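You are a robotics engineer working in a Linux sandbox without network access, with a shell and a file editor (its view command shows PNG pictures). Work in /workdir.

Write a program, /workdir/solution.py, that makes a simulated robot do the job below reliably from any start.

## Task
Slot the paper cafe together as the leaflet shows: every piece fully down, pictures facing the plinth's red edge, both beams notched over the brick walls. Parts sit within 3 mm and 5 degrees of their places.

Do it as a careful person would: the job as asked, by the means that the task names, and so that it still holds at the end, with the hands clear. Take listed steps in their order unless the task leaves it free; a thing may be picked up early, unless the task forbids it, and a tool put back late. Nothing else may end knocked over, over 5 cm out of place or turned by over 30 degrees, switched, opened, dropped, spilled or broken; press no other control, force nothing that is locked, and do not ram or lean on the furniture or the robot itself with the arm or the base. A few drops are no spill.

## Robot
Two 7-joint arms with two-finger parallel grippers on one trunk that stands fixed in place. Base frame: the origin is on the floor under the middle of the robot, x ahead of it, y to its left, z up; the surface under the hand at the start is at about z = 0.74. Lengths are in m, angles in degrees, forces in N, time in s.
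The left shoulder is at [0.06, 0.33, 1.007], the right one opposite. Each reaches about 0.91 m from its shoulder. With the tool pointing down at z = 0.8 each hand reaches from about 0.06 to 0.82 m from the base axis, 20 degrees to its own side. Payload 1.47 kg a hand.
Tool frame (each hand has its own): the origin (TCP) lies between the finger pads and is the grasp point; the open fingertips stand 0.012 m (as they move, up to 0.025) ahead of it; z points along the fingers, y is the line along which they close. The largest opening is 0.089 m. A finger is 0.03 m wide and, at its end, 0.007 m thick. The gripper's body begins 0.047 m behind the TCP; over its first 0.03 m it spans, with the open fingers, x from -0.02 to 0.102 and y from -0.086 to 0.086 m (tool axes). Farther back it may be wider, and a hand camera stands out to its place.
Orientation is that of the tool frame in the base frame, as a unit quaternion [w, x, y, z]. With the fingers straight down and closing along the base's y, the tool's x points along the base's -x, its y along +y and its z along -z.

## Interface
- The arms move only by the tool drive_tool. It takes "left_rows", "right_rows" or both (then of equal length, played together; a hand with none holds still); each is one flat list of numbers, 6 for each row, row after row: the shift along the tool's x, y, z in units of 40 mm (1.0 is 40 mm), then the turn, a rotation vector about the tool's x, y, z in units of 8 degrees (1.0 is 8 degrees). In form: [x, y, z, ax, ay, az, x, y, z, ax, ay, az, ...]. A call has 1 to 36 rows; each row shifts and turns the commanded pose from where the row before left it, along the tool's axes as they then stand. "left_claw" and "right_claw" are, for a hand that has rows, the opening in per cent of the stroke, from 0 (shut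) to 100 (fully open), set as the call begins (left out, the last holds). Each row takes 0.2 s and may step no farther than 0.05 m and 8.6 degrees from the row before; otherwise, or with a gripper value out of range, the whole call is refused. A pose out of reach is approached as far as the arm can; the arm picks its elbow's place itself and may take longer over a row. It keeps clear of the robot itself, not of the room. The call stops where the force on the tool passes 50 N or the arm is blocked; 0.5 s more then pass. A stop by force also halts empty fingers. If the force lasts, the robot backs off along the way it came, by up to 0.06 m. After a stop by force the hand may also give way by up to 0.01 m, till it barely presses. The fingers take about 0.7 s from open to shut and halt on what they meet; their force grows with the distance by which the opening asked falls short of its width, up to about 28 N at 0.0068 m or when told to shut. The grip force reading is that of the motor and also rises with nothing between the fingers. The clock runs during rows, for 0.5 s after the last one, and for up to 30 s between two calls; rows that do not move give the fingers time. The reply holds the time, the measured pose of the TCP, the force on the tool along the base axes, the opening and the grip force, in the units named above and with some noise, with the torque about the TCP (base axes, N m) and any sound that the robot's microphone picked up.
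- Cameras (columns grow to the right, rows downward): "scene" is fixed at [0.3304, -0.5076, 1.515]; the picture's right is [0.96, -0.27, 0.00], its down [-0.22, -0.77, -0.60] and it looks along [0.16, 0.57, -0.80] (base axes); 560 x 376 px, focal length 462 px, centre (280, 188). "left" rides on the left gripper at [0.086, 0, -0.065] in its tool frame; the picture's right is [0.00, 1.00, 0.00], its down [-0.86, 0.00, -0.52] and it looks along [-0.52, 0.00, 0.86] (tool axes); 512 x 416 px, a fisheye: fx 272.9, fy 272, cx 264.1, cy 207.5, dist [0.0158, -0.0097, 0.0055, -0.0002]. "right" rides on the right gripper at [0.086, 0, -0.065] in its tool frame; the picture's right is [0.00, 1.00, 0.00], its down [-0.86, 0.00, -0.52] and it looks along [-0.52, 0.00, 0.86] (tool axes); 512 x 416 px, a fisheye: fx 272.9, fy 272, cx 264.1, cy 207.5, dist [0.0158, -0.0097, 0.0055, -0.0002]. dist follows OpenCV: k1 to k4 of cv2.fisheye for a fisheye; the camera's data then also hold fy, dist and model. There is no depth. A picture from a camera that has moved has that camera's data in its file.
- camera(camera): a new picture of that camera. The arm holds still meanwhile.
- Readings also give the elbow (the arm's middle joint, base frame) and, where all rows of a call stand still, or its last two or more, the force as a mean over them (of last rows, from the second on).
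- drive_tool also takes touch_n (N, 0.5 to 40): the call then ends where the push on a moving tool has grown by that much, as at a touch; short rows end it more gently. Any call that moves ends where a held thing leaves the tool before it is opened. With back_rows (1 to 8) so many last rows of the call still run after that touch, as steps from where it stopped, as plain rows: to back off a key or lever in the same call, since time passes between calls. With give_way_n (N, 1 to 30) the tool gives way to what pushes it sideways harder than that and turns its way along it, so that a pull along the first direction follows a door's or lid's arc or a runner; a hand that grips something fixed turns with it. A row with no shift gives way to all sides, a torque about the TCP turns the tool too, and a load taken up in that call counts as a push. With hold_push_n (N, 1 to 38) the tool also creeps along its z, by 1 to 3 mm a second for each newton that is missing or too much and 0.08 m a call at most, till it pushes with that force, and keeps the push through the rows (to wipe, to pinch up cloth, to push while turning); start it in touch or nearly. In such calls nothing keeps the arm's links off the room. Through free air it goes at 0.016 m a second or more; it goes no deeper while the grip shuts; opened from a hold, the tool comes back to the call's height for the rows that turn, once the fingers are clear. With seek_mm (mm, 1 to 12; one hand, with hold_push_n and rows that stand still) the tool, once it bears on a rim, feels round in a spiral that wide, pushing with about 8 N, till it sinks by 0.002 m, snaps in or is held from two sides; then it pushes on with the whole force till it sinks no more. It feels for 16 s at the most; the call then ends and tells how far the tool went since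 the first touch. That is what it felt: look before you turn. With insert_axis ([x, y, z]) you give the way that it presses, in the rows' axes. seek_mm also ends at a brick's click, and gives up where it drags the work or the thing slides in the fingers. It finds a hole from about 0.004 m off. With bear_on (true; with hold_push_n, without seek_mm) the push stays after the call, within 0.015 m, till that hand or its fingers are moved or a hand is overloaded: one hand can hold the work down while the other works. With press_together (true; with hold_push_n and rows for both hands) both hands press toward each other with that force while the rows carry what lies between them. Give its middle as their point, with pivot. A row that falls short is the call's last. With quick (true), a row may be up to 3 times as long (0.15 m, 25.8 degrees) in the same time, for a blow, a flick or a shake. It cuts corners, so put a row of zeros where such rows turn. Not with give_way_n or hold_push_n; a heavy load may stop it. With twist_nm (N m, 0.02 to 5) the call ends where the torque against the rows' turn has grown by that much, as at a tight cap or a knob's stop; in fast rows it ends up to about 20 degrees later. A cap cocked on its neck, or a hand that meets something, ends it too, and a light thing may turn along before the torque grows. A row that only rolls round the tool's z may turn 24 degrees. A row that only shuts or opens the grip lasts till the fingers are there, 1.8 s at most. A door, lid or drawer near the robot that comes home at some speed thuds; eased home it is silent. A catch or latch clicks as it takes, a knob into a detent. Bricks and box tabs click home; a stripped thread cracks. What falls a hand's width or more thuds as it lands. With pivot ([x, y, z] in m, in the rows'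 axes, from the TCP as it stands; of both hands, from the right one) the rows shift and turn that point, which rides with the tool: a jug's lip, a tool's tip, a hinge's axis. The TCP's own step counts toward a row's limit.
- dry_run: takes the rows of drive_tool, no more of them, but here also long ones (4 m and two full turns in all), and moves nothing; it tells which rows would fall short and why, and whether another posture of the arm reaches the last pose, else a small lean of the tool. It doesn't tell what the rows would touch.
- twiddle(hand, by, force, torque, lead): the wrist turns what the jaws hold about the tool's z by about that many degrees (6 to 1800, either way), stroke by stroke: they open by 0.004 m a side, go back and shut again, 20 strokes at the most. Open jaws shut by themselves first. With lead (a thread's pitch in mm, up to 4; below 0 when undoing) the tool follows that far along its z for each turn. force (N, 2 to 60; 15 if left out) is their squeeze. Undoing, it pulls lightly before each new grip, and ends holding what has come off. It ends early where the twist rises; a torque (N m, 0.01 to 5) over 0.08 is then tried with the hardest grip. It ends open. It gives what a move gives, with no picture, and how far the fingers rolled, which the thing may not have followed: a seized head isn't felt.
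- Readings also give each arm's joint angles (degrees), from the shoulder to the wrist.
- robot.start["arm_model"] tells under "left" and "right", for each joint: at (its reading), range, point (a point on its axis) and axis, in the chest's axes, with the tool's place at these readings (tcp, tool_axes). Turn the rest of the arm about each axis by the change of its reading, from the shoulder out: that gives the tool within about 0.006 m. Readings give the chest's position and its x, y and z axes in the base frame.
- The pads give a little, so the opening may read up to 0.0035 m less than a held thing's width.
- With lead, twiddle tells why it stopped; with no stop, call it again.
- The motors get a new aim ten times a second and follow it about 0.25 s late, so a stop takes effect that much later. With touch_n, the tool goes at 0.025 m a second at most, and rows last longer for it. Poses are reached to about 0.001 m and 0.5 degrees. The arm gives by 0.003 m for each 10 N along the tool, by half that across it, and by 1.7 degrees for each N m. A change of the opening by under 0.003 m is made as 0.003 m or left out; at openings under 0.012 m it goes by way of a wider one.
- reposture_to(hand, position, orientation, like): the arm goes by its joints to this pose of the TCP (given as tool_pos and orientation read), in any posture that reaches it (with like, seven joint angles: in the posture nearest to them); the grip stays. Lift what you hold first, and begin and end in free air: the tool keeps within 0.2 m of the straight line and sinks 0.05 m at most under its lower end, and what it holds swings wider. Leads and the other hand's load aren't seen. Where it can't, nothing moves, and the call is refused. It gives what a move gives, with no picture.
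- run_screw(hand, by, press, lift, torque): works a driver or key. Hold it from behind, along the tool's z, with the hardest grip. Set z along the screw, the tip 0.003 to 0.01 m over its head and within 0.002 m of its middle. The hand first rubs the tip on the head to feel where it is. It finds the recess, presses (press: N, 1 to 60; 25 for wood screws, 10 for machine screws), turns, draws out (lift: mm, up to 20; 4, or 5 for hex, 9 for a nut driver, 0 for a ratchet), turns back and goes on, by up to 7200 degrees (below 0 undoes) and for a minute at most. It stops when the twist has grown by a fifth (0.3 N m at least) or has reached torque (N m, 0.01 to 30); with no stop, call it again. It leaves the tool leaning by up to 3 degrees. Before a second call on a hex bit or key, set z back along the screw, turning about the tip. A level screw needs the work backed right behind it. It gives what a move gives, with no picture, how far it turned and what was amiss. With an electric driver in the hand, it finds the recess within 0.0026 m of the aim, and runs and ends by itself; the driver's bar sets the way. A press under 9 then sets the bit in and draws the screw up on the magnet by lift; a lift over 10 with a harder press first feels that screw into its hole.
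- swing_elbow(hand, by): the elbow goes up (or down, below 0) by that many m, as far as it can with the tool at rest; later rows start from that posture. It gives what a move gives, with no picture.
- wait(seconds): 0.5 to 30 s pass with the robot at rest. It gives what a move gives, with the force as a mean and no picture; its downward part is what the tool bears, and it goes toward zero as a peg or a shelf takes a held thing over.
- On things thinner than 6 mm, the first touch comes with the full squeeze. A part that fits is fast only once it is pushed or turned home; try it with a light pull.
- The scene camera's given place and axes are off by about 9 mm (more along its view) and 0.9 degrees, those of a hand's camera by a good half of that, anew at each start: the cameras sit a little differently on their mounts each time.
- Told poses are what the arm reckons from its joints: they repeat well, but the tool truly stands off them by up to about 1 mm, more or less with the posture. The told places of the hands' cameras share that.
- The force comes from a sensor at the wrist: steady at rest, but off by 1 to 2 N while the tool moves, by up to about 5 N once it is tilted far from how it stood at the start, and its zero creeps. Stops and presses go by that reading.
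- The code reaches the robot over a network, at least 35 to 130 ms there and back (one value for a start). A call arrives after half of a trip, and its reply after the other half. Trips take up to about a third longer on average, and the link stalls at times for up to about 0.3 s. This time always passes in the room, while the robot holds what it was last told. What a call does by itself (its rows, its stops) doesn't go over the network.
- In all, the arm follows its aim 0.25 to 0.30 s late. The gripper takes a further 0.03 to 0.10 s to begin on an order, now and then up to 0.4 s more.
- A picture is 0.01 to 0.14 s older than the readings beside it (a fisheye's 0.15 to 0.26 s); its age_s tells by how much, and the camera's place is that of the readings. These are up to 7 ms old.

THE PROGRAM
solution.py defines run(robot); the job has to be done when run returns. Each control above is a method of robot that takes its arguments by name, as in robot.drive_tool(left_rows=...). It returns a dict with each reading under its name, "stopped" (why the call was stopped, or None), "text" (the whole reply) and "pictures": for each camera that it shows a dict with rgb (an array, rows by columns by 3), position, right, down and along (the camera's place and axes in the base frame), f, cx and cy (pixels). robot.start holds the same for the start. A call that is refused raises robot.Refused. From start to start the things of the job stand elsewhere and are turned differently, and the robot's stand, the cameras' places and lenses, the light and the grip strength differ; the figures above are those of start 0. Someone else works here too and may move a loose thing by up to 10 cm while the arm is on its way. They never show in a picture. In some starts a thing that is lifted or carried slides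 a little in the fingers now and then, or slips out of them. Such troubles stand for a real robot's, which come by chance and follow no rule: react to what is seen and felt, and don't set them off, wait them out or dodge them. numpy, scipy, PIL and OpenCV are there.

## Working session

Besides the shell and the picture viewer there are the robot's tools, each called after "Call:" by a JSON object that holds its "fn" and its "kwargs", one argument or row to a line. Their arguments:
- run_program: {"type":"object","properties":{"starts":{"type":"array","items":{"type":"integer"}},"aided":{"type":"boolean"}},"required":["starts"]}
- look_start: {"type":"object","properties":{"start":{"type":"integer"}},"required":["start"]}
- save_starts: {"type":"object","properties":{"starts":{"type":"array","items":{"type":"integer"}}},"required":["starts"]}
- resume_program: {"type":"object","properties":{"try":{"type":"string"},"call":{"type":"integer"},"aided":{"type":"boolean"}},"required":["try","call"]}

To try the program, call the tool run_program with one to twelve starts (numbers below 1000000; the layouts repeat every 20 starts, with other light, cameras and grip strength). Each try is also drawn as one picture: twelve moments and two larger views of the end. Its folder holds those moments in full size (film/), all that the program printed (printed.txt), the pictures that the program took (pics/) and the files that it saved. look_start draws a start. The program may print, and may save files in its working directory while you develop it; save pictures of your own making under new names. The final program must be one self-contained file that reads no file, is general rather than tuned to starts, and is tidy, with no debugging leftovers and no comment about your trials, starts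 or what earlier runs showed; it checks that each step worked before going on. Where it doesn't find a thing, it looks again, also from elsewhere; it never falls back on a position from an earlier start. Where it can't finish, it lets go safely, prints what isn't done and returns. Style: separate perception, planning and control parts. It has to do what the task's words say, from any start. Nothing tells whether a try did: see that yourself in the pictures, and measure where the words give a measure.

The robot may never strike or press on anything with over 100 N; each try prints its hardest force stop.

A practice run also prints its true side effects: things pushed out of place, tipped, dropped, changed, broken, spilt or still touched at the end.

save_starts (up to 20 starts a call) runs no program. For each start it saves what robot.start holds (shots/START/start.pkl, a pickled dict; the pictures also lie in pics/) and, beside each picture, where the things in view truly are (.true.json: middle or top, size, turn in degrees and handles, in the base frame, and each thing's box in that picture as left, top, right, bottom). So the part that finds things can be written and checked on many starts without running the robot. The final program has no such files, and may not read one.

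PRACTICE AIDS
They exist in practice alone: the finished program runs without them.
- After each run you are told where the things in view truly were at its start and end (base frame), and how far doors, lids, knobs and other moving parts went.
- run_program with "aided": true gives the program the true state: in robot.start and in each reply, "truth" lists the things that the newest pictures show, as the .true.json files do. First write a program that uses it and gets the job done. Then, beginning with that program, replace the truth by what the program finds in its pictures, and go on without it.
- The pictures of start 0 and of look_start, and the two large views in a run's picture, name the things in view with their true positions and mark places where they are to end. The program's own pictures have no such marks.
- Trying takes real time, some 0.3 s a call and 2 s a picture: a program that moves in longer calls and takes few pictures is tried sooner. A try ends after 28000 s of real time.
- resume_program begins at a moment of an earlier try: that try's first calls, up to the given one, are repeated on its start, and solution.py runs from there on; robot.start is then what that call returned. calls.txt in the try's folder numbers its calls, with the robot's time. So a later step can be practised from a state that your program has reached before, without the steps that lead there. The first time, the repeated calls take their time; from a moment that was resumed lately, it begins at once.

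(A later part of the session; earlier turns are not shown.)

View /workdir/view/s0_scene.png

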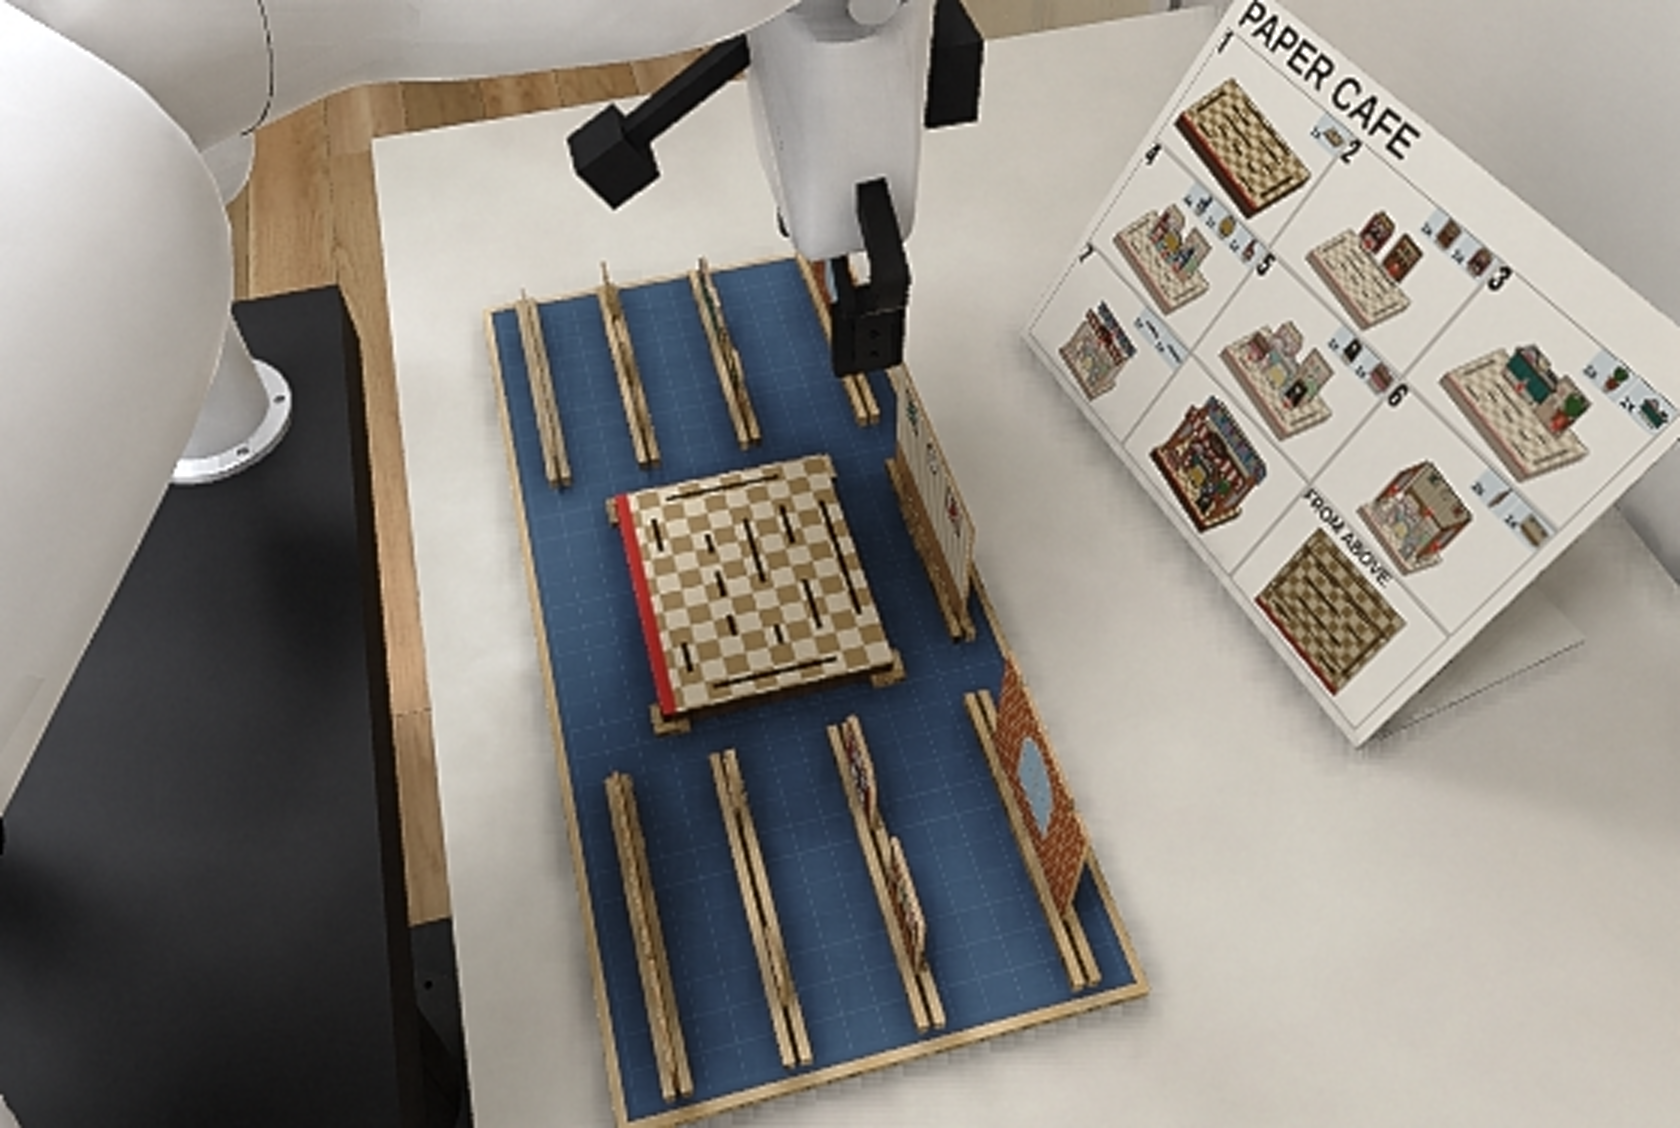

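View /workdir/view/all_scene.png

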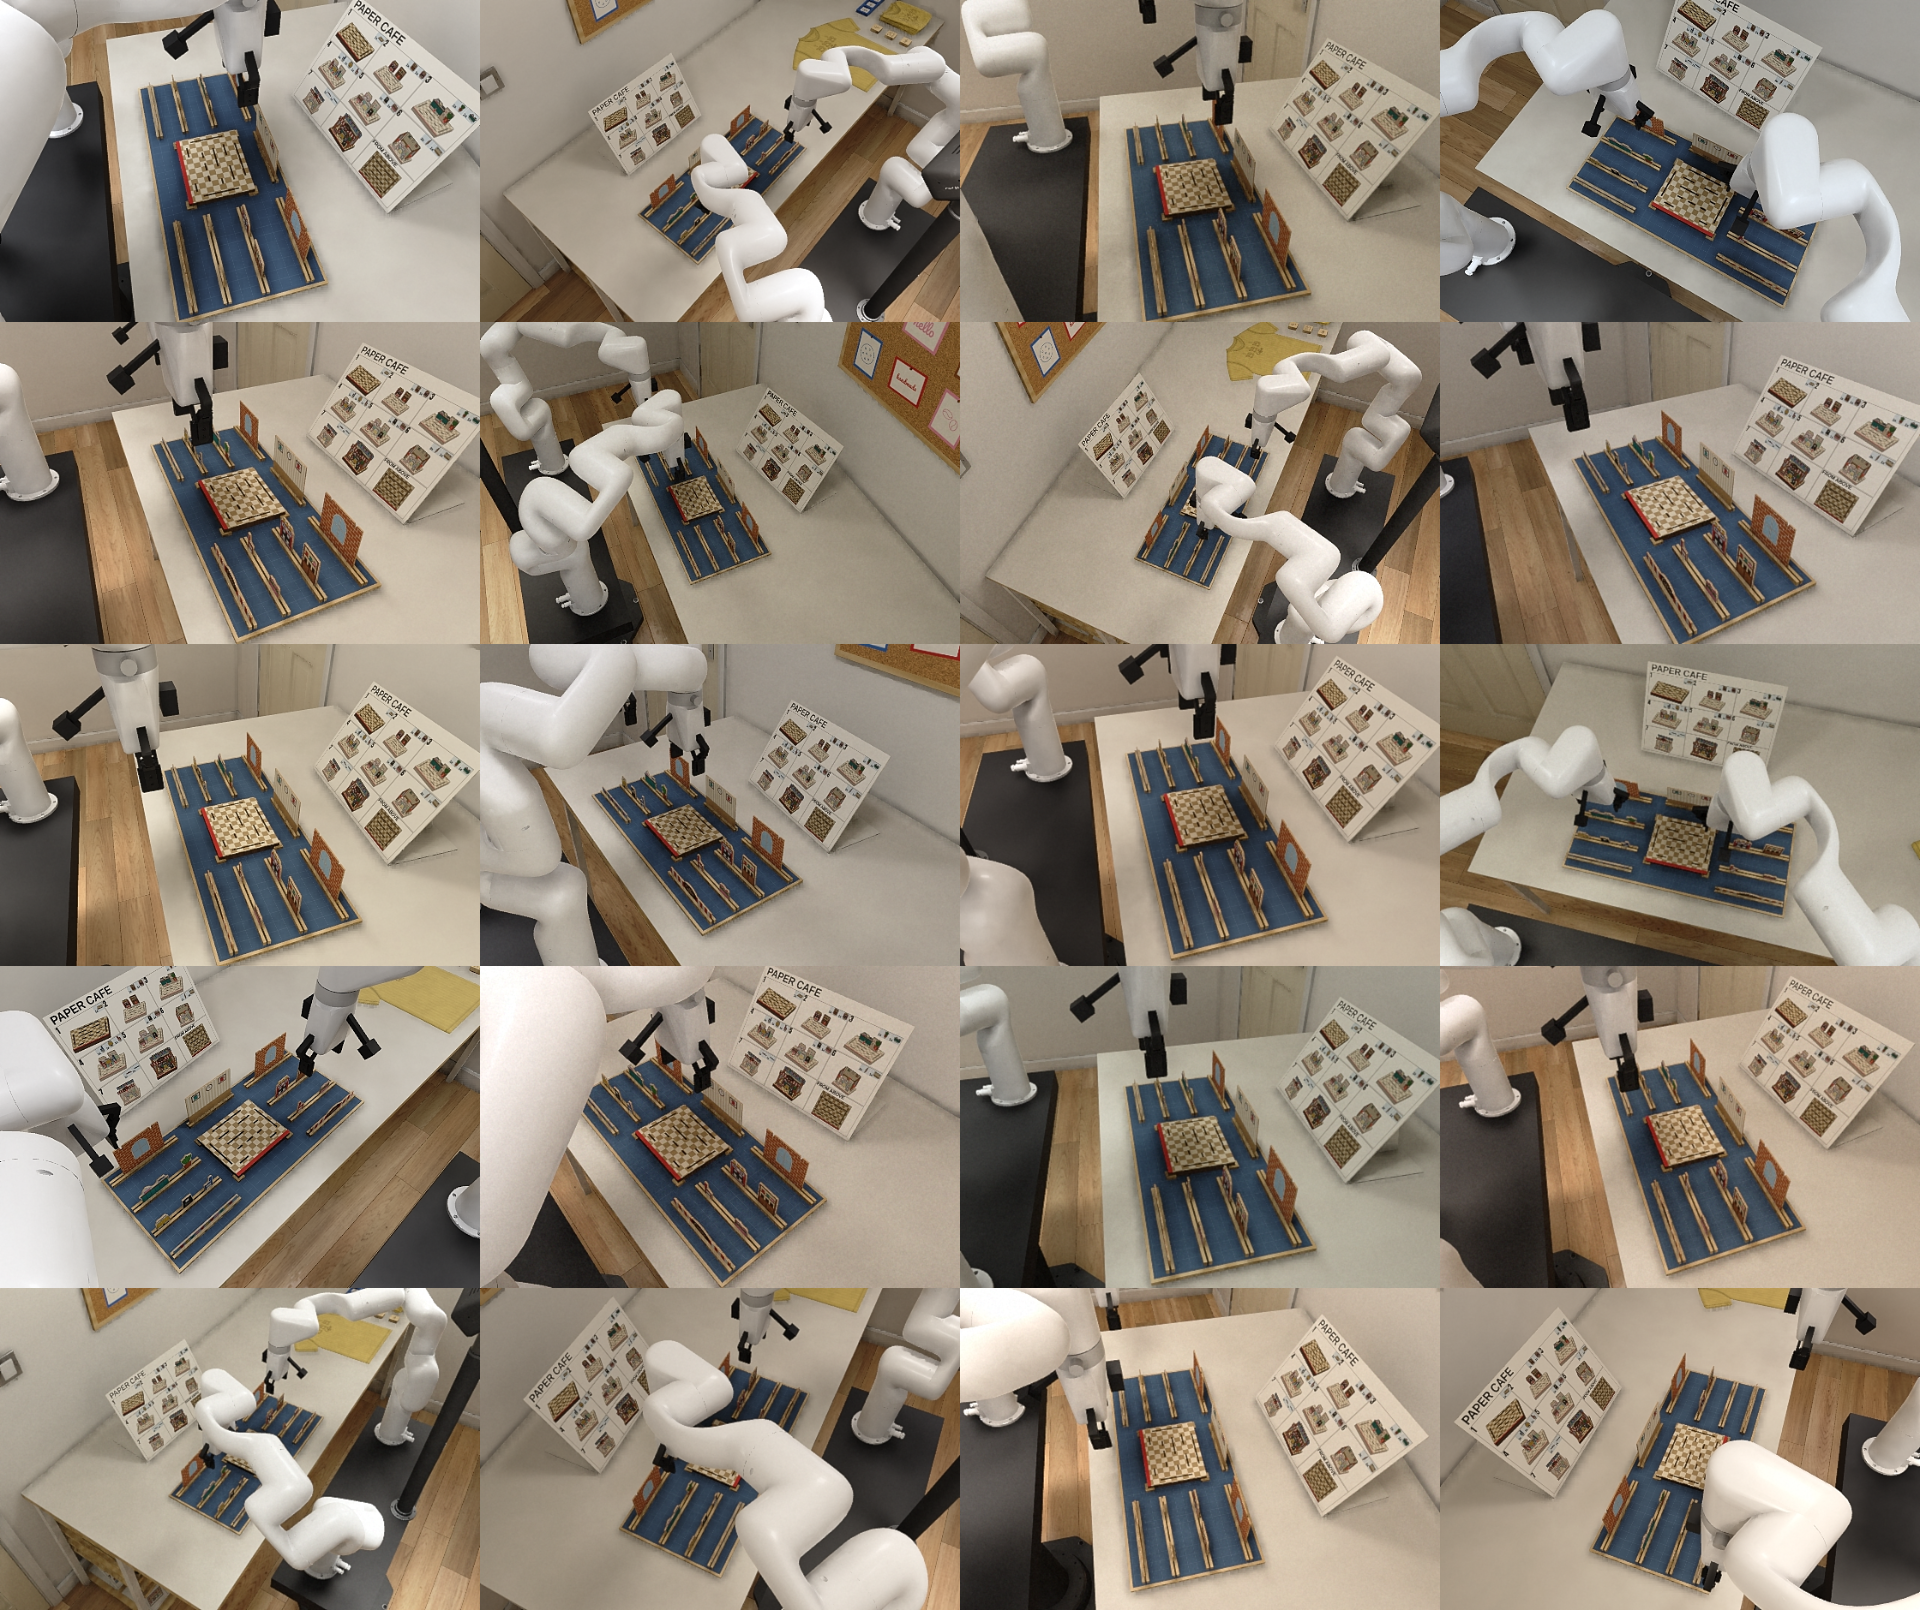

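```bash
cd /workdir; python3 -c "
import json,pickle,numpy as np,collections
R=collections.defaultdict(set)
for i in range(20):
    T={}
    for c in ['scene','left','right']:
        for t in json.load(open(f'shots/{i}/pics/000_{c}.true.json'))['things']:
            T[(t['name'],tuple(t['centre']))]=t
    p=[t for t in T.values() if 'plinth' in t['name']][0]
    for t in T.values():
        R[t['name']].add((tuple(np.round(np.array(t['centre'])-p['centre'],4).tolist()),t['yaw'],tuple(t['size'])))
for k,v in R.items(): print(k,v)
"
python3 -c "
import pickle, cv2, numpy as np
ims=[pickle.load(open(f'shots/{i}/start.pkl','rb'))['pictures']['right']['rgb'][:,:,::-1] for i in range(20)]
ims=[cv2.resize(i,(410,333)) for i in ims]
cv2.imwrite('view/all_right.png',np.vstack([np.hstack(ims[r*5:r*5+5]) for r in range(4)]))
"
```

```text
espresso machine cutout {((0.03, -0.175, 0.028), -90.0, (0.051, 0.003, 0.072))}
dresser cutout {((0.03, -0.265, 0.031), -90.0, (0.053, 0.003, 0.079))}
counter cutout {((0.03, 0.255, 0.022), -90.0, (0.08, 0.003, 0.059))}
pot plant cutout {((0.03, 0.16, 0.024), -90.0, (0.031, 0.003, 0.065))}
red chair cutout {((-0.045, -0.165, 0.019), -90.0, (0.025, 0.003, 0.055))}
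round table cutout {((-0.045, 0.29, 0.017), -90.0, (0.037, 0.003, 0.05))}
blue chair cutout {((-0.045, 0.16, 0.019), -90.0, (0.024, 0.003, 0.054))}
flower box cutout {((-0.045, -0.27, 0.012), -90.0, (0.039, 0.003, 0.04))}
chalkboard cutout {((-0.045, 0.222, 0.016), -90.0, (0.031, 0.003, 0.049))}
striped wall cutout {((0.127, 0.0, 0.048), -90.0, (0.148, 0.003, 0.112))}
brick wall cutout {((0.12, -0.222, 0.048), -90.0, (0.12, 0.003, 0.112)), ((0.12, 0.222, 0.048), -90.0, (0.12, 0.003, 0.112))}
bunting beam cutout {((-0.11, 0.222, 0.005), -90.0, (0.182, 0.003, 0.027))}
awning beam cutout {((-0.11, -0.222, 0.011), -90.0, (0.182, 0.003, 0.038))}
chequered plinth {((0.0, 0.0, 0.0), -90.0, (0.184, 0.15, 0.016))}
blue project board {((0.005, 0.0, -0.008), -90.0, (0.66, 0.3, 0.022))}
```

View /workdir/view/all_right.png

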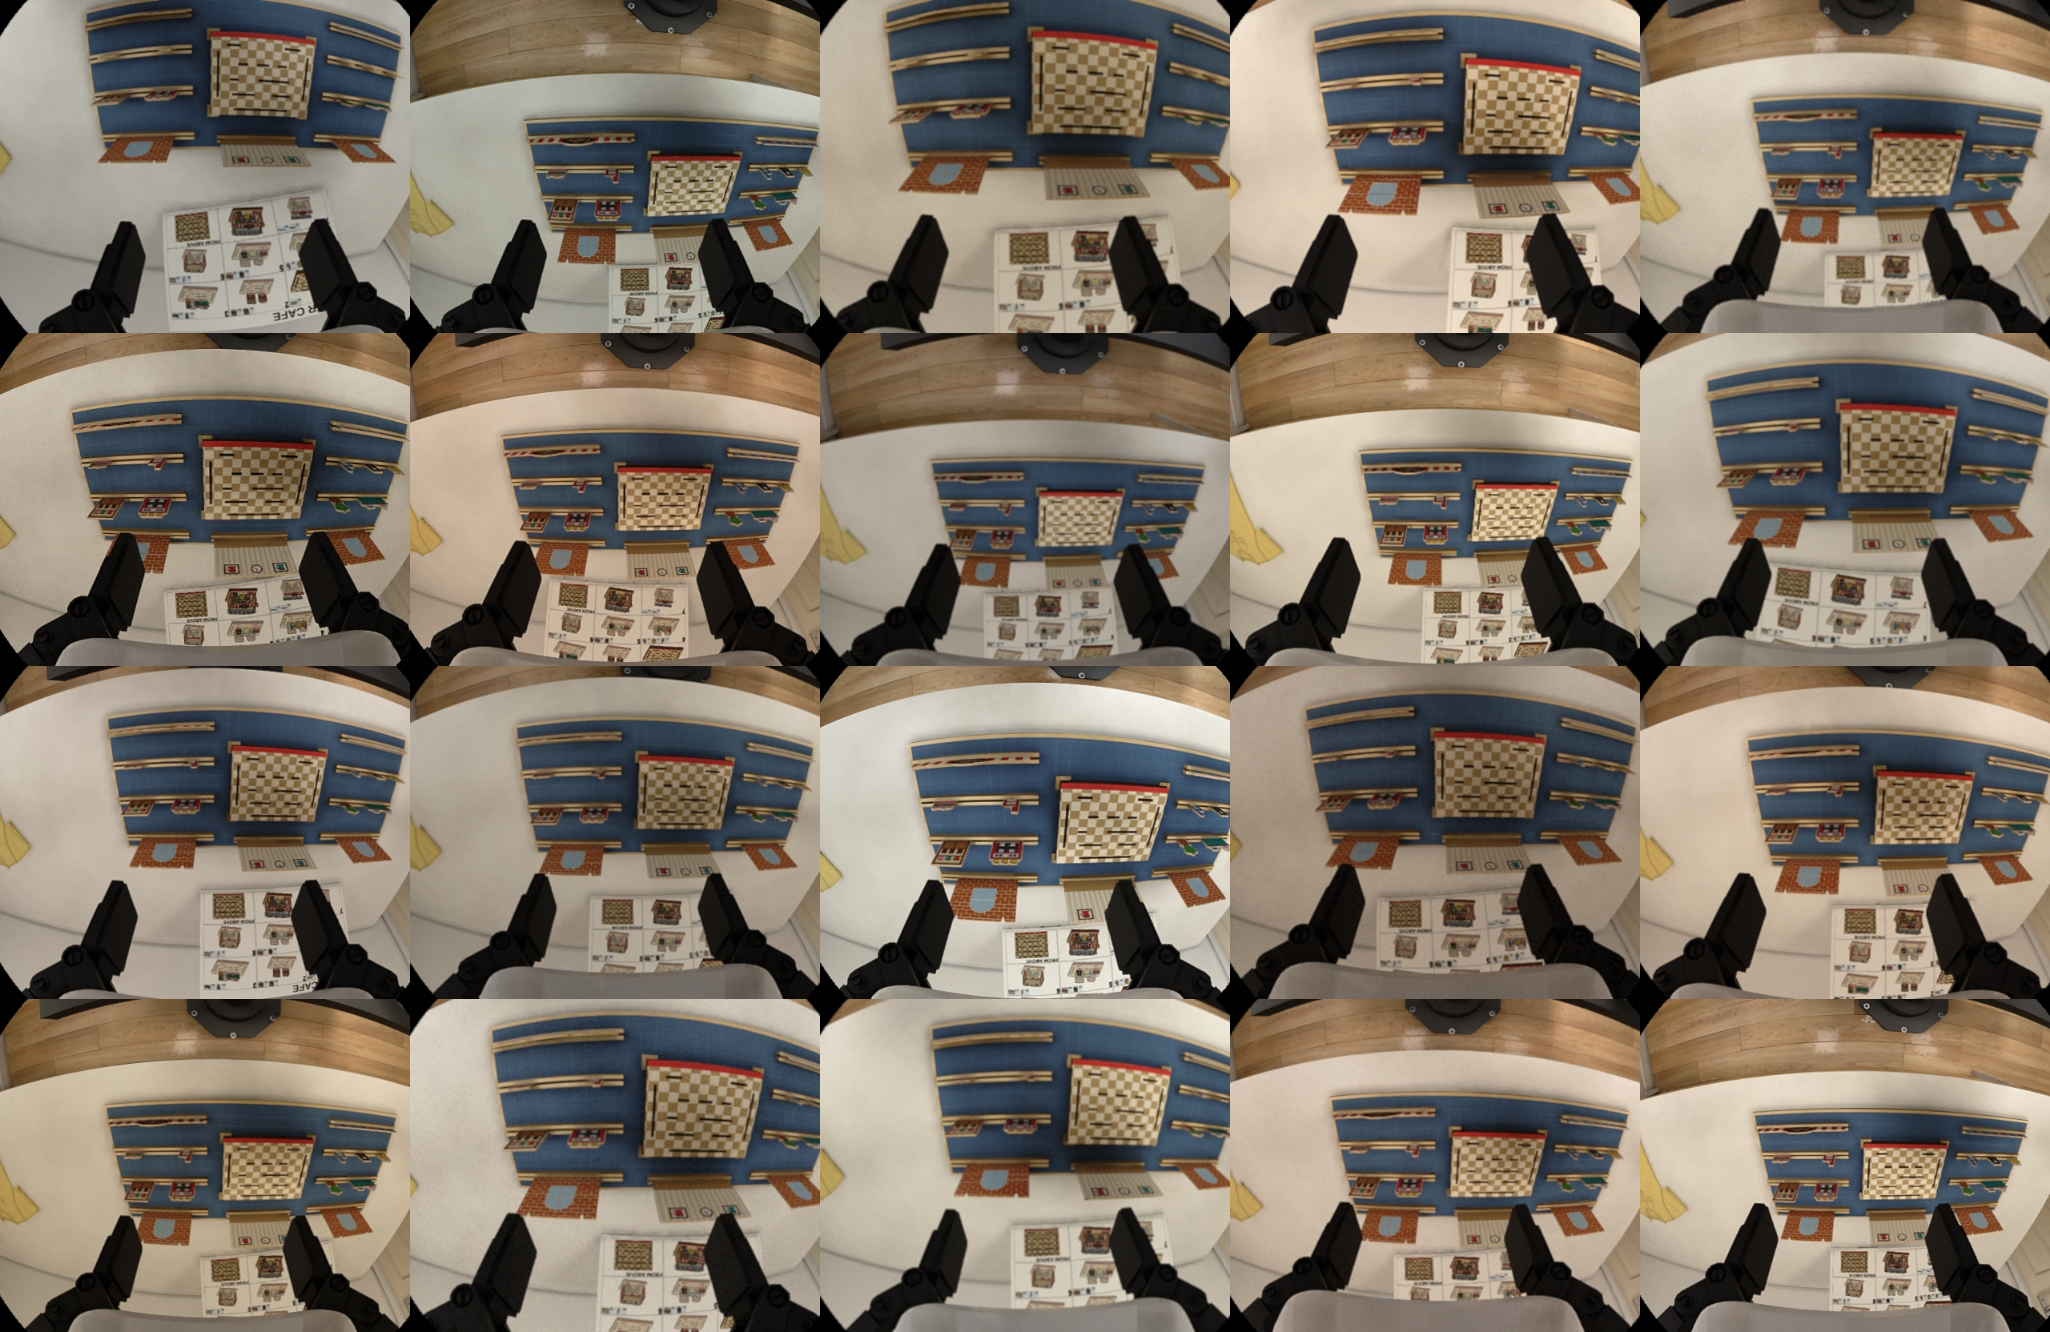

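View /workdir/view/s0_right.png

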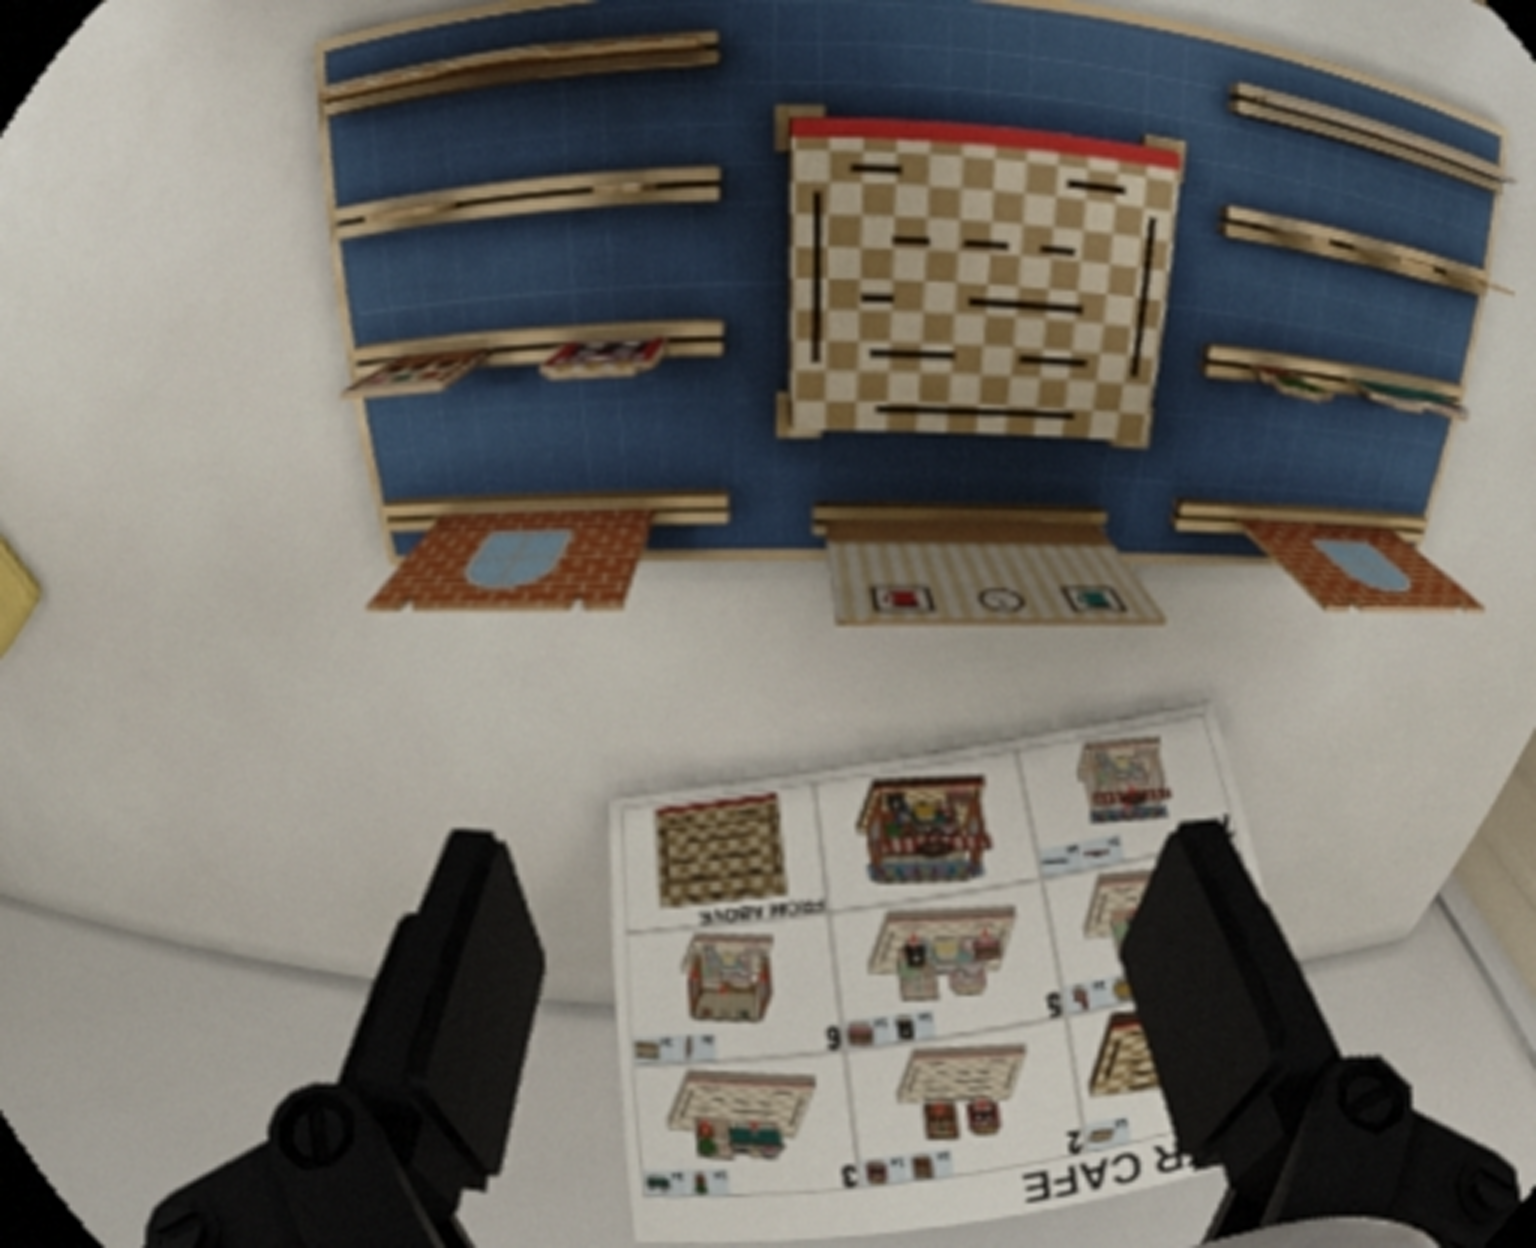

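Call:
{"fn": "look_start", "kwargs": {
  "start": 11
}}

```text
t: 0.0
left_tool_pos: [0.4459, 0.1206, 1.0026]
left_orientation: [0.0, 0.0, 1.0, 0.0]
left_force: [0.0, 0.0, 0.0]
left_ft_torque: [0.0, 0.0, 0.0]
left_finger_gap: 0.0887
left_grasp_force: 0.0
left_joint angles: [40.7, -7.2, -11.6, 118.7, -1.5, 68.3, -150.3]
left_elbow: [0.078, 0.3292, 1.304]
right_tool_pos: [0.4121, -0.2093, 1.0812]
right_orientation: [0.001, -0.002, 1.0, -0.001]
right_force: [0.0, 0.0, 0.0]
right_ft_torque: [0.0, 0.0, 0.0]
right_finger_gap: 0.0887
right_grasp_force: 0.1
right_joint angles: [79.4, -32.8, -44.8, 117.7, -22.5, 87.1, -139.5]
right_elbow: [0.0731, -0.4619, 1.2739]
chest position: [-0.0, -0.0001, 1.0071]
chest axes: [[1.0, 0.0004, 0.0], [-0.0004, 1.0, 0.0], [0.0, 0.0, 1.0]]
pictures: runs/002_start11/pics/000_scene.png, runs/002_start11/pics/000_right.png, runs/002_start11/pics/000_left.png
```

View /workdir/runs/002_start11/pics/000_scene.png

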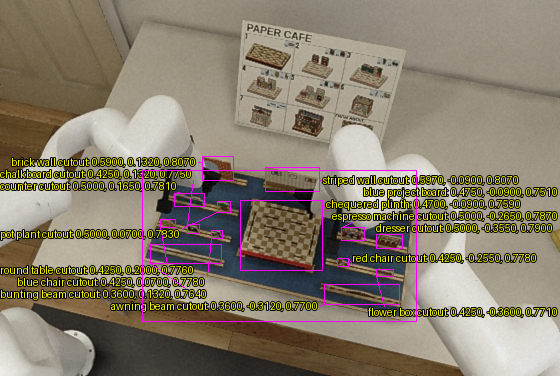

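```bash
mkdir -p /workdir/dev && cd /workdir/dev && cat > base.py <<'EOF'
import pickle
import numpy as np
import cv2
from scipy.spatial.transform import Rotation as Rot

def quat_to_R(q):
    return Rot.from_quat([q[1], q[2], q[3], q[0]]).as_matrix()

def R_to_quat(R):
    x, y, z, w = Rot.from_matrix(R).as_quat()
    return [w, x, y, z]

def rz(deg):
    return Rot.from_euler('z', deg, degrees=True).as_matrix()
def ry(deg):
    return Rot.from_euler('y', deg, degrees=True).as_matrix()
def rx(deg):
    return Rot.from_euler('x', deg, degrees=True).as_matrix()

DOWN = np.diag([-1.0, 1.0, -1.0])
CAM_T = np.array([0.086, 0, -0.065])
CAM_R = np.array([[0, 1, 0], [-0.856, 0, -0.517], [-0.517, 0, 0.856]]).T

def project(pic, P):
    P = np.asarray(P, float)
    R = np.array([pic['right'], pic['down'], pic['along']], float)
    Q = (P - np.asarray(pic['position'])) @ R.T
    if pic.get('model') == 'fisheye':
        r = np.hypot(Q[..., 0], Q[..., 1]) + 1e-12
        th = np.arctan2(r, Q[..., 2])
        k = pic['dist']; t2 = th * th
        s = th * (1 + t2 * (k[0] + t2 * (k[1] + t2 * (k[2] + t2 * k[3])))) / r
        return np.stack([pic['f'] * Q[..., 0] * s + pic['cx'], pic['fy'] * Q[..., 1] * s + pic['cy']], -1)
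    return np.stack([pic['f'] * Q[..., 0] / Q[..., 2] + pic['cx'], pic['f'] * Q[..., 1] / Q[..., 2] + pic['cy']], -1)

def rays(pic, uv):
    uv = np.asarray(uv, float)
    R = np.array([pic['right'], pic['down'], pic['along']], float)
    x = (uv[..., 0] - pic['cx']) / pic['f']; y = (uv[..., 1] - pic['cy']) / pic.get('fy', pic['f'])
    if pic.get('model') == 'fisheye':
        td = np.hypot(x, y) + 1e-12; th = td.copy(); k = pic['dist']
        for _ in range(8):
            t2 = th * th
            th = td / (1 + t2 * (k[0] + t2 * (k[1] + t2 * (k[2] + t2 * k[3]))))
        d = np.stack([x / td * np.sin(th), y / td * np.sin(th), np.cos(th)], -1)
    else:
        d = np.stack([x, y, np.ones_like(x)], -1); d /= np.linalg.norm(d, axis=-1, keepdims=True)
    return d @ R

def triangulate(obs):
    A = np.zeros((3, 3)); b = np.zeros(3)
    for pic, uv in obs:
        d = rays(pic, uv); M = np.eye(3) - np.outer(d, d)
        A += M; b += M @ np.asarray(pic['position'])
    return np.linalg.solve(A, b)

def rectify(pic, origin, ex, ey, w, h, res, interp=cv2.INTER_CUBIC):
    u, v = np.meshgrid(np.arange(int(round(w / res))) * res, np.arange(int(round(h / res))) * res)
    P = np.asarray(origin) + u[..., None] * np.asarray(ex) + v[..., None] * np.asarray(ey)
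    uv = project(pic, P).astype(np.float32)
    return cv2.remap(pic['rgb'], uv[..., 0], uv[..., 1], interp)

class Bot:
    def __init__(self, robot):
        self.r = robot; self.last = robot.start; self.shots = []
    def pose(self, hand):
        return np.array(self.last[hand + '_tool_pos']), quat_to_R(self.last[hand + '_orientation'])
    def rows(self, p0, R0, p1, R1, step=0.04, turn=8.0):
        rv = Rot.from_matrix(R0.T @ R1).as_rotvec()
        n = int(max(1, np.ceil(np.linalg.norm(p1 - p0) / step), np.ceil(np.degrees(np.linalg.norm(rv)) / turn)))
        out = []; R = R0
        dR = Rot.from_rotvec(rv / n).as_matrix()
        for i in range(n):
            out.append(list(R.T @ (p1 - p0) / n / 0.04) + list(np.degrees(rv / n) / 8))
            R = R @ dR
        return out
    def go(self, hand, p, R, claw=None, step=0.04, still=0, **kw):
        p0, R0 = self.pose(hand)
        rows = self.rows(p0, R0, np.array(p, float), R, step) + [[0] * 6] * still
        while rows:
            a = {hand + '_rows': [float(x) for r in rows[:36] for x in r]}
            if claw is not None: a[hand + '_claw'] = claw
            self.last = self.r.drive_tool(**a, **kw); rows = rows[36:]
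            if self.last['stopped']: print('stopped', self.last['stopped']); break
        q, Q = self.pose(hand)
        print(hand, 'go', np.round(p, 4), 'err mm', np.round((q - p) * 1000, 1), 'deg', np.round(np.degrees(Rot.from_matrix(Q @ R.T).as_rotvec()), 2), self.last[hand + '_joint angles'], 'F', self.last[hand + '_force'], 'gap', self.last[hand + '_finger_gap'], self.last[hand + '_grasp_force'], 't', self.last['t'])
        return self.last
    def shot(self, cam, tag=''):
        self.last = self.r.camera(camera=cam)
        pic = dict(self.last['pictures'][cam]); pic['tag'] = tag; pic['cam'] = cam
        pic['reading'] = {k: v for k, v in self.last.items() if k != 'pictures'}
        self.shots.append(pic)
        return pic
    def look(self, hand, campos, R, tag='', claw=None):
        self.go(hand, np.array(campos) - R @ CAM_T, R, claw, still=2)
        return self.shot(hand, tag)
    def save(self):
        pickle.dump(self.shots, open('shots.pkl', 'wb'))
EOF
cd /workdir && python3 -c "
import sys; sys.path.insert(0,'dev')
from base import *
d=pickle.load(open('shots/0/start.pkl','rb'))['pictures']
print(triangulate([(d['scene'],np.array([1358,745])/3),(d['right'],np.array([608,800])/3)]))
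print(triangulate([(d['scene'],np.array([1022,332])/3),(d['right'],np.array([1210,702])/3)]))
print(triangulate([(d['scene'],np.array([1680,360])/3),(d['right'],np.array([636,1240])/3)]))
print(triangulate([(d['scene'],np.array([1350,150])/3),(d['right'],np.array([1075,1140])/3)]))
print(triangulate([(d['scene'],np.array([1497,278])/3),(d['right'],np.array([850,1175])/3)]))
"
```

```text
[ 0.78489944 -0.16461403  0.71719477]
[0.71774968 0.28788785 0.69093363]
[ 0.89304016 -0.12409539  1.00534531]
[0.85697338 0.13916706 0.95709549]
[0.8836791  0.00316891 0.95784669]
```

```bash
cd /workdir/dev && cat > ex1.py <<'EOF'

def run(robot):
    b = Bot(robot)
    print(robot.start['text'])
    R = rz(10) @ ry(-25) @ DOWN
    b.look('right', [0.60, 0.03, 1.03], R, 'leaf')
    print(b.last['text'])
    print(b.last.keys())
    ey = np.array([-0.19, 0.98, 0])
    for dy in (-0.12, 0, 0.12):
        b.look('right', np.array([0.69, 0.04, 1.05]) + dy * ey, R, 'leaf')
    for dy in (0.12, 0, -0.12):
        b.look('right', np.array([0.66, 0.04, 0.98]) + dy * ey, R, 'leaf')
    R = rz(10) @ ry(-10) @ DOWN
    for dy in (-0.12, 0, 0.12):
        b.look('right', np.array([0.65, 0.04, 0.96]) + dy * ey, R, 'leaf')
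    b.go('right', [0.55, 0.06, 1.0], DOWN)
    b.look('right', [0.42, 0.06, 0.98], ry(20) @ DOWN, 'plinth')
    b.look('right', [0.36, 0.06, 0.93], DOWN, 'plinth')
    b.look('right', [0.35, 0.06, 0.89], DOWN, 'plinth')
    b.shot('scene')
    b.go('right', [0.44, 0.06, 0.95], DOWN)
    b.look('right', [0.42, -0.16, 0.97], ry(-20) @ DOWN, 'wall')
    b.look('right', [0.33, -0.16, 0.90], ry(-20) @ DOWN, 'row')
    b.look('right', [0.26, -0.16, 0.87], ry(-25) @ DOWN, 'row')
    b.look('right', [0.19, -0.16, 0.86], ry(-25) @ DOWN, 'row')
    b.go('right', [0.35, -0.16, 1.0], DOWN)
    b.save()
EOF
cat base.py ex1.py > ../solution.py
```

```text
(no output)
```

Call:
{"fn": "run_program", "kwargs": {
  "starts": [0]
}}

```text
start 0: the program crashed; ended at 2 s after 2 calls; force stops 0; side effects: none; picture: runs/003_start0/film.png
truly, at the start (base frame, m): espresso machine cutout middle [0.45, -0.115, 0.787], turned -90.0 degrees; dresser cutout middle [0.45, -0.205, 0.79], turned -90.0 degrees; counter cutout middle [0.45, 0.315, 0.781], turned -90.0 degrees; pot plant cutout middle [0.45, 0.22, 0.783], turned -90.0 degrees; red chair cutout middle [0.375, -0.105, 0.778], turned -90.0 degrees; round table cutout middle [0.375, 0.35, 0.776], turned -90.0 degrees; blue chair cutout middle [0.375, 0.22, 0.778], turned -90.0 degrees; flower box cutout middle [0.375, -0.21, 0.771], turned -90.0 degrees; chalkboard cutout middle [0.375, 0.282, 0.775], turned -90.0 degrees; striped wall cutout middle [0.547, 0.06, 0.807], turned -90.0 degrees; brick wall cutout middle [0.54, 0.282, 0.807], turned -90.0 degrees; brick wall cutout middle [0.54, -0.162, 0.807], turned -90.0 degrees; bunting beam cutout middle [0.31, 0.282, 0.764], turned -90.0 degrees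; awning beam cutout middle [0.31, -0.162, 0.77], turned -90.0 degrees; chequered plinth middle [0.42, 0.06, 0.759], turned -90.0 degrees; blue project board middle [0.425, 0.06, 0.751], turned -90.0 degrees
truly, at the end (base frame, m): espresso machine cutout middle [0.45, -0.115, 0.787], turned -90.0 degrees; dresser cutout middle [0.45, -0.205, 0.79], turned -90.0 degrees; counter cutout middle [0.45, 0.315, 0.781], turned -90.0 degrees; pot plant cutout middle [0.45, 0.22, 0.783], turned -90.0 degrees; red chair cutout middle [0.375, -0.105, 0.778], turned -90.0 degrees; round table cutout middle [0.375, 0.35, 0.776], turned -90.0 degrees; blue chair cutout middle [0.375, 0.22, 0.778], turned -90.0 degrees; flower box cutout middle [0.375, -0.21, 0.771], turned -90.0 degrees; chalkboard cutout middle [0.375, 0.282, 0.775], turned -90.0 degrees; striped wall cutout middle [0.547, 0.06, 0.807], turned -90.0 degrees; brick wall cutout middle [0.54, 0.282, 0.807], turned -90.0 degrees; brick wall cutout middle [0.54, -0.162, 0.807], turned -90.0 degrees; bunting beam cutout middle [0.31, 0.282, 0.764], turned -90.0 degrees; awning beam cutout middle [0.31, -0.162, 0.77], turned -90.0 degrees; paper cafe leaflet middle [0.817, 0.067, 0.873], turned -79.0 degrees; chequered plinth middle [0.42, 0.06, 0.759], turned -90.0 degrees
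t: 0.0
left_tool_pos: [0.3814, 0.3733, 1.079]
left_orientation: [0.0, 0.0, 1.0, 0.0]
left_force: [0.0, 0.0, 0.0]
left_ft_torque: [0.0, 0.0, 0.0]
left_finger_gap: 0.0888
left_grasp_force: 0.1
left_joint angles: [-63.8, -42.0, 37.8, 125.0, 24.2, 90.4, 146.3]
left_elbow: [0.0159, 0.1679, 1.2529]
right_tool_pos: [0.462, -0.0259, 1.0901]
right_orientation: [0.0, 0.0, 1.0, 0.0]
right_force: [0.0, 0.0, 0.0]
right_ft_torque: [0.0, 0.0, 0.0]
right_finger_gap: 0.0888
right_grasp_force: 0.0
right_joint angles: [26.2, 5.4, 11.7, 90.5, -1.1, 84.2, -142.1]
right_elbow: [0.1262, -0.286, 1.2939]
chest position: [0.0, 0.0, 1.0071]
chest axes: [[1.0, 0.0004, 0.0], [-0.0004, 1.0, 0.0], [0.0, 0.0, 1.0]]
right go [0.7038 0.0483 1.0074] err mm [-0.3  0.3  0.8] deg [ 0.04  0.08 -0.12] [27.6, 40.5, 9.1, 61.2, -18.7, 56.6, -149.3] F [-0.3, -0.3, 0.0] gap 0.0888 0.0 t 2.4
taken
dict_keys(['stopped', 'text', 'taken', 'pictures'])
Traceback (most recent call last):
  File "solution.py", line 109, in run
    b.look('right', np.array([0.69, 0.04, 1.05]) + dy * ey, R, 'leaf')
    ~~~~~~^^^^^^^^^^^^^^^^^^^^^^^^^^^^^^^^^^^^^^^^^^^^^^^^^^^^^^^^^^^^
  File "solution.py", line 95, in look
    self.go(hand, np.array(campos) - R @ CAM_T, R, claw, still=2)
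    ~~~~~~~^^^^^^^^^^^^^^^^^^^^^^^^^^^^^^^^^^^^^^^^^^^^^^^^^^^^^^
  File "solution.py", line 78, in go
    p0, R0 = self.pose(hand)
             ~~~~~~~~~^^^^^^
  File "solution.py", line 67, in pose
    return np.array(self.last[hand + '_tool_pos']), quat_to_R(self.last[hand + '_orientation'])
                    ~~~~~~~~~^^^^^^^^^^^^^^^^^^^^
KeyError: 'right_tool_pos'
```

```bash
cd /workdir/dev && python3 - <<'EOF'
s=open('base.py').read()
s=s.replace("""        self.last = self.r.camera(camera=cam)
        pic = dict(self.last['pictures'][cam])""","""        got = self.r.camera(camera=cam)
        pic = dict(got['pictures'][cam])""")
open('base.py','w').write(s)
s=open('ex1.py').read()
s=s.replace("print(b.last.keys())","print(b.last.keys(), list(b.last['pictures']))").replace("    print(robot.start['text'])\n","")
open('ex1.py','w').write(s)
EOF
cat base.py ex1.py > ../solution.py; ls ../runs/003_start0 ../runs/003_start0/*; cat ../runs/003_start0/calls.txt
```

```text
../runs/003_start0/calls.txt
../runs/003_start0/film.png
../runs/003_start0/printed.txt
../runs/003_start0/solution.py

../runs/003_start0:
calls.txt
film
film.png
pics
printed.txt
solution.py

../runs/003_start0/film:
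00_0s.png
01_0s.png
02_0s.png
03_0s.png
04_0s.png
05_0s.png
06_2s.png
07_2s.png
08_2s.png
09_2s.png
10_2s.png
11_2s.png

../runs/003_start0/pics:
000_left.json
000_left.png
000_right.json
000_right.png
000_scene.json
000_scene.png
002_right.json
002_right.png
1 2.4 s drive_tool
2 2.4 s camera
```

Call:
{"fn": "run_program", "kwargs": {
  "starts": [0]
}}

```text
start 0: the program ran to its end; ended at 31 s after 38 calls; force stops 0; side effects: none; picture: runs/004_start0/film.png
truly, at the start (base frame, m): espresso machine cutout middle [0.45, -0.115, 0.787], turned -90.0 degrees; dresser cutout middle [0.45, -0.205, 0.79], turned -90.0 degrees; counter cutout middle [0.45, 0.315, 0.781], turned -90.0 degrees; pot plant cutout middle [0.45, 0.22, 0.783], turned -90.0 degrees; red chair cutout middle [0.375, -0.105, 0.778], turned -90.0 degrees; round table cutout middle [0.375, 0.35, 0.776], turned -90.0 degrees; blue chair cutout middle [0.375, 0.22, 0.778], turned -90.0 degrees; flower box cutout middle [0.375, -0.21, 0.771], turned -90.0 degrees; chalkboard cutout middle [0.375, 0.282, 0.775], turned -90.0 degrees; striped wall cutout middle [0.547, 0.06, 0.807], turned -90.0 degrees; brick wall cutout middle [0.54, 0.282, 0.807], turned -90.0 degrees; brick wall cutout middle [0.54, -0.162, 0.807], turned -90.0 degrees; bunting beam cutout middle [0.31, 0.282, 0.764], turned -90.0 degrees; awning beam cutout middle [0.31, -0.162, 0.77], turned -90.0 degrees; chequered plinth middle [0.42, 0.06, 0.759], turned -90.0 degrees; blue project board middle [0.425, 0.06, 0.751], turned -90.0 degrees
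truly, at the end (base frame, m): espresso machine cutout middle [0.45, -0.115, 0.787], turned -90.0 degrees; dresser cutout middle [0.45, -0.205, 0.79], turned -90.0 degrees; counter cutout middle [0.45, 0.315, 0.781], turned -90.0 degrees; pot plant cutout middle [0.45, 0.22, 0.783], turned -90.0 degrees; red chair cutout middle [0.375, -0.105, 0.778], turned -90.0 degrees; round table cutout middle [0.375, 0.35, 0.776], turned -90.0 degrees; blue chair cutout middle [0.375, 0.22, 0.778], turned -90.0 degrees; flower box cutout middle [0.375, -0.21, 0.771], turned -90.0 degrees; chalkboard cutout middle [0.375, 0.282, 0.775], turned -90.0 degrees; striped wall cutout middle [0.547, 0.06, 0.807], turned -90.0 degrees; brick wall cutout middle [0.54, 0.282, 0.807], turned -90.0 degrees; brick wall cutout middle [0.54, -0.162, 0.807], turned -90.0 degrees; bunting beam cutout middle [0.31, 0.282, 0.764], turned -90.0 degrees; awning beam cutout middle [0.31, -0.162, 0.77], turned -90.0 degrees; chequered plinth middle [0.42, 0.06, 0.759], turned -90.0 degrees; blue project board middle [0.425, 0.06, 0.751], turned -90.0 degrees
0.7638 0.0583 0.9574] err mm [ 1.4 -9.   5.2] deg [ 0.03 -0.39  0.1 ] [30.2, 65.3, 1.3, 25.2, -10.8, 65.8, -157.2] F [-0.1, -0.4, 0.0] gap 0.0888 0.0 t 9.0
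right go [ 0.7866 -0.0593  0.9574] err mm [-0.5  1.6  0.2] deg [ 0.05 -0.05 -0.11] [19.1, 48.1, 4.9, 56.9, -11.1, 50.9, -163.2] F [-0.1, -0.1, 0.2] gap 0.0888 0.0 t 11.4
right go [ 0.7673 -0.0609  0.9109] err mm [ 0.3 -0.6  5.6] deg [ 0.53 -1.48 -0.06] [20.5, 70.5, 6.0, 17.8, -8.0, 80.4, -167.4] F [-0.3, -0.3, -0.1] gap 0.0888 0.0 t 12.6
right go [0.7445 0.0567 0.9109] err mm [  18.7 -108.2    3.5] deg [ 0.54 -1.59 -0.06] [21.7, 72.8, 6.0, 13.8, -8.2, 82.0, -166.7] F [0.0, -0.4, -0.2] gap 0.0888 0.1 t 13.7
right go [0.7217 0.1743 0.9109] err mm [  36.7 -208.7    2.9] deg [ 0.54 -1.59 -0.06] [22.7, 68.6, 5.0, 21.8, -7.4, 78.3, -165.1] F [0.0, -0.1, 0.3] gap 0.0888 0.0 t 14.5
right go [0.55 0.06 1.  ] err mm [-1.  -0.6  0.4] deg [-0.11 -0.23  0.11] [32.7, 31.8, 9.0, 68.2, -5.0, 80.3, -138.9] F [0.3, -0.1, -0.1] gap 0.0888 0.1 t 16.6
right go [0.4786 0.06   0.8895] err mm [-0.5  0.4 -0.1] deg [0.02 0.15 0.11] [30.6, 37.7, 10.7, 76.3, 6.3, 82.2, -141.8] F [0.1, 0.0, 0.0] gap 0.0888 0.1 t 18.4
right go [0.446 0.06  0.865] err mm [ 0.2 -0.2  1.1] deg [0.   0.11 0.11] [37.2, 21.5, 8.9, 106.5, -4.1, 52.5, -132.0] F [-0.1, -0.4, 0.0] gap 0.0888 0.1 t 20.0
right go [0.436 0.06  0.825] err mm [ 0.   0.3 -0.9] deg [-0.11  0.11  0.11] [37.6, 24.1, 9.2, 110.2, -5.1, 46.2, -130.5] F [-0.1, -0.1, 0.0] gap 0.0888 0.0 t 21.4
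right go [0.44 0.06 0.95] err mm [-0.4 -0.7  0.6] deg [ 0.23 -0.11 -0.46] [35.8, 14.9, 11.1, 101.3, -3.1, 63.9, -131.8] F [0.1, -0.3, -0.3] gap 0.0888 0.1 t 22.9
right go [ 0.523  -0.16    0.9383] err mm [ 0.7  0.1 -0.2] deg [-0.15 -0.04  0.21] [21.9, -4.5, 0.2, 133.5, -13.5, 33.1, -147.9] F [-0.1, -0.3, 0.0] gap 0.0888 0.0 t 25.1
right go [ 0.433  -0.16    0.8683] err mm [-0.   1.   0.2] deg [-0.15 -0.04  0.21] [21.8, -11.4, 4.2, 153.4, -21.8, 21.3, -134.9] F [-0.1, -0.4, 0.1] gap 0.0888 0.1 t 26.7
right go [ 0.3654 -0.16    0.8474] err mm [-0.3  0.2 -0.2] deg [ 0.27 -0.07 -0.17] [17.3, -21.5, 13.6, 167.6, -33.5, 13.8, -117.5] F [0.0, 0.0, 0.1] gap 0.0888 0.1 t 28.1
right go [ 0.2954 -0.16    0.8374] err mm [ 0.7 -0.4 -0.3] deg [-0.06  0.18 -0.25] [29.7, -34.6, 14.2, 177.6, -26.5, 19.7, -113.3] F [-0.4, -0.1, 0.3] gap 0.0888 0.1 t 29.6
right go [ 0.35 -0.16  1.  ] err mm [-0.6  0.2  0.7] deg [ 0.11 -0.23  0.23] [43.7, -28.3, -11.1, 137.5, -5.6, 70.2, -144.5] F [0.0, -0.2, 0.0] gap 0.0888 0.1 t 31.2
```

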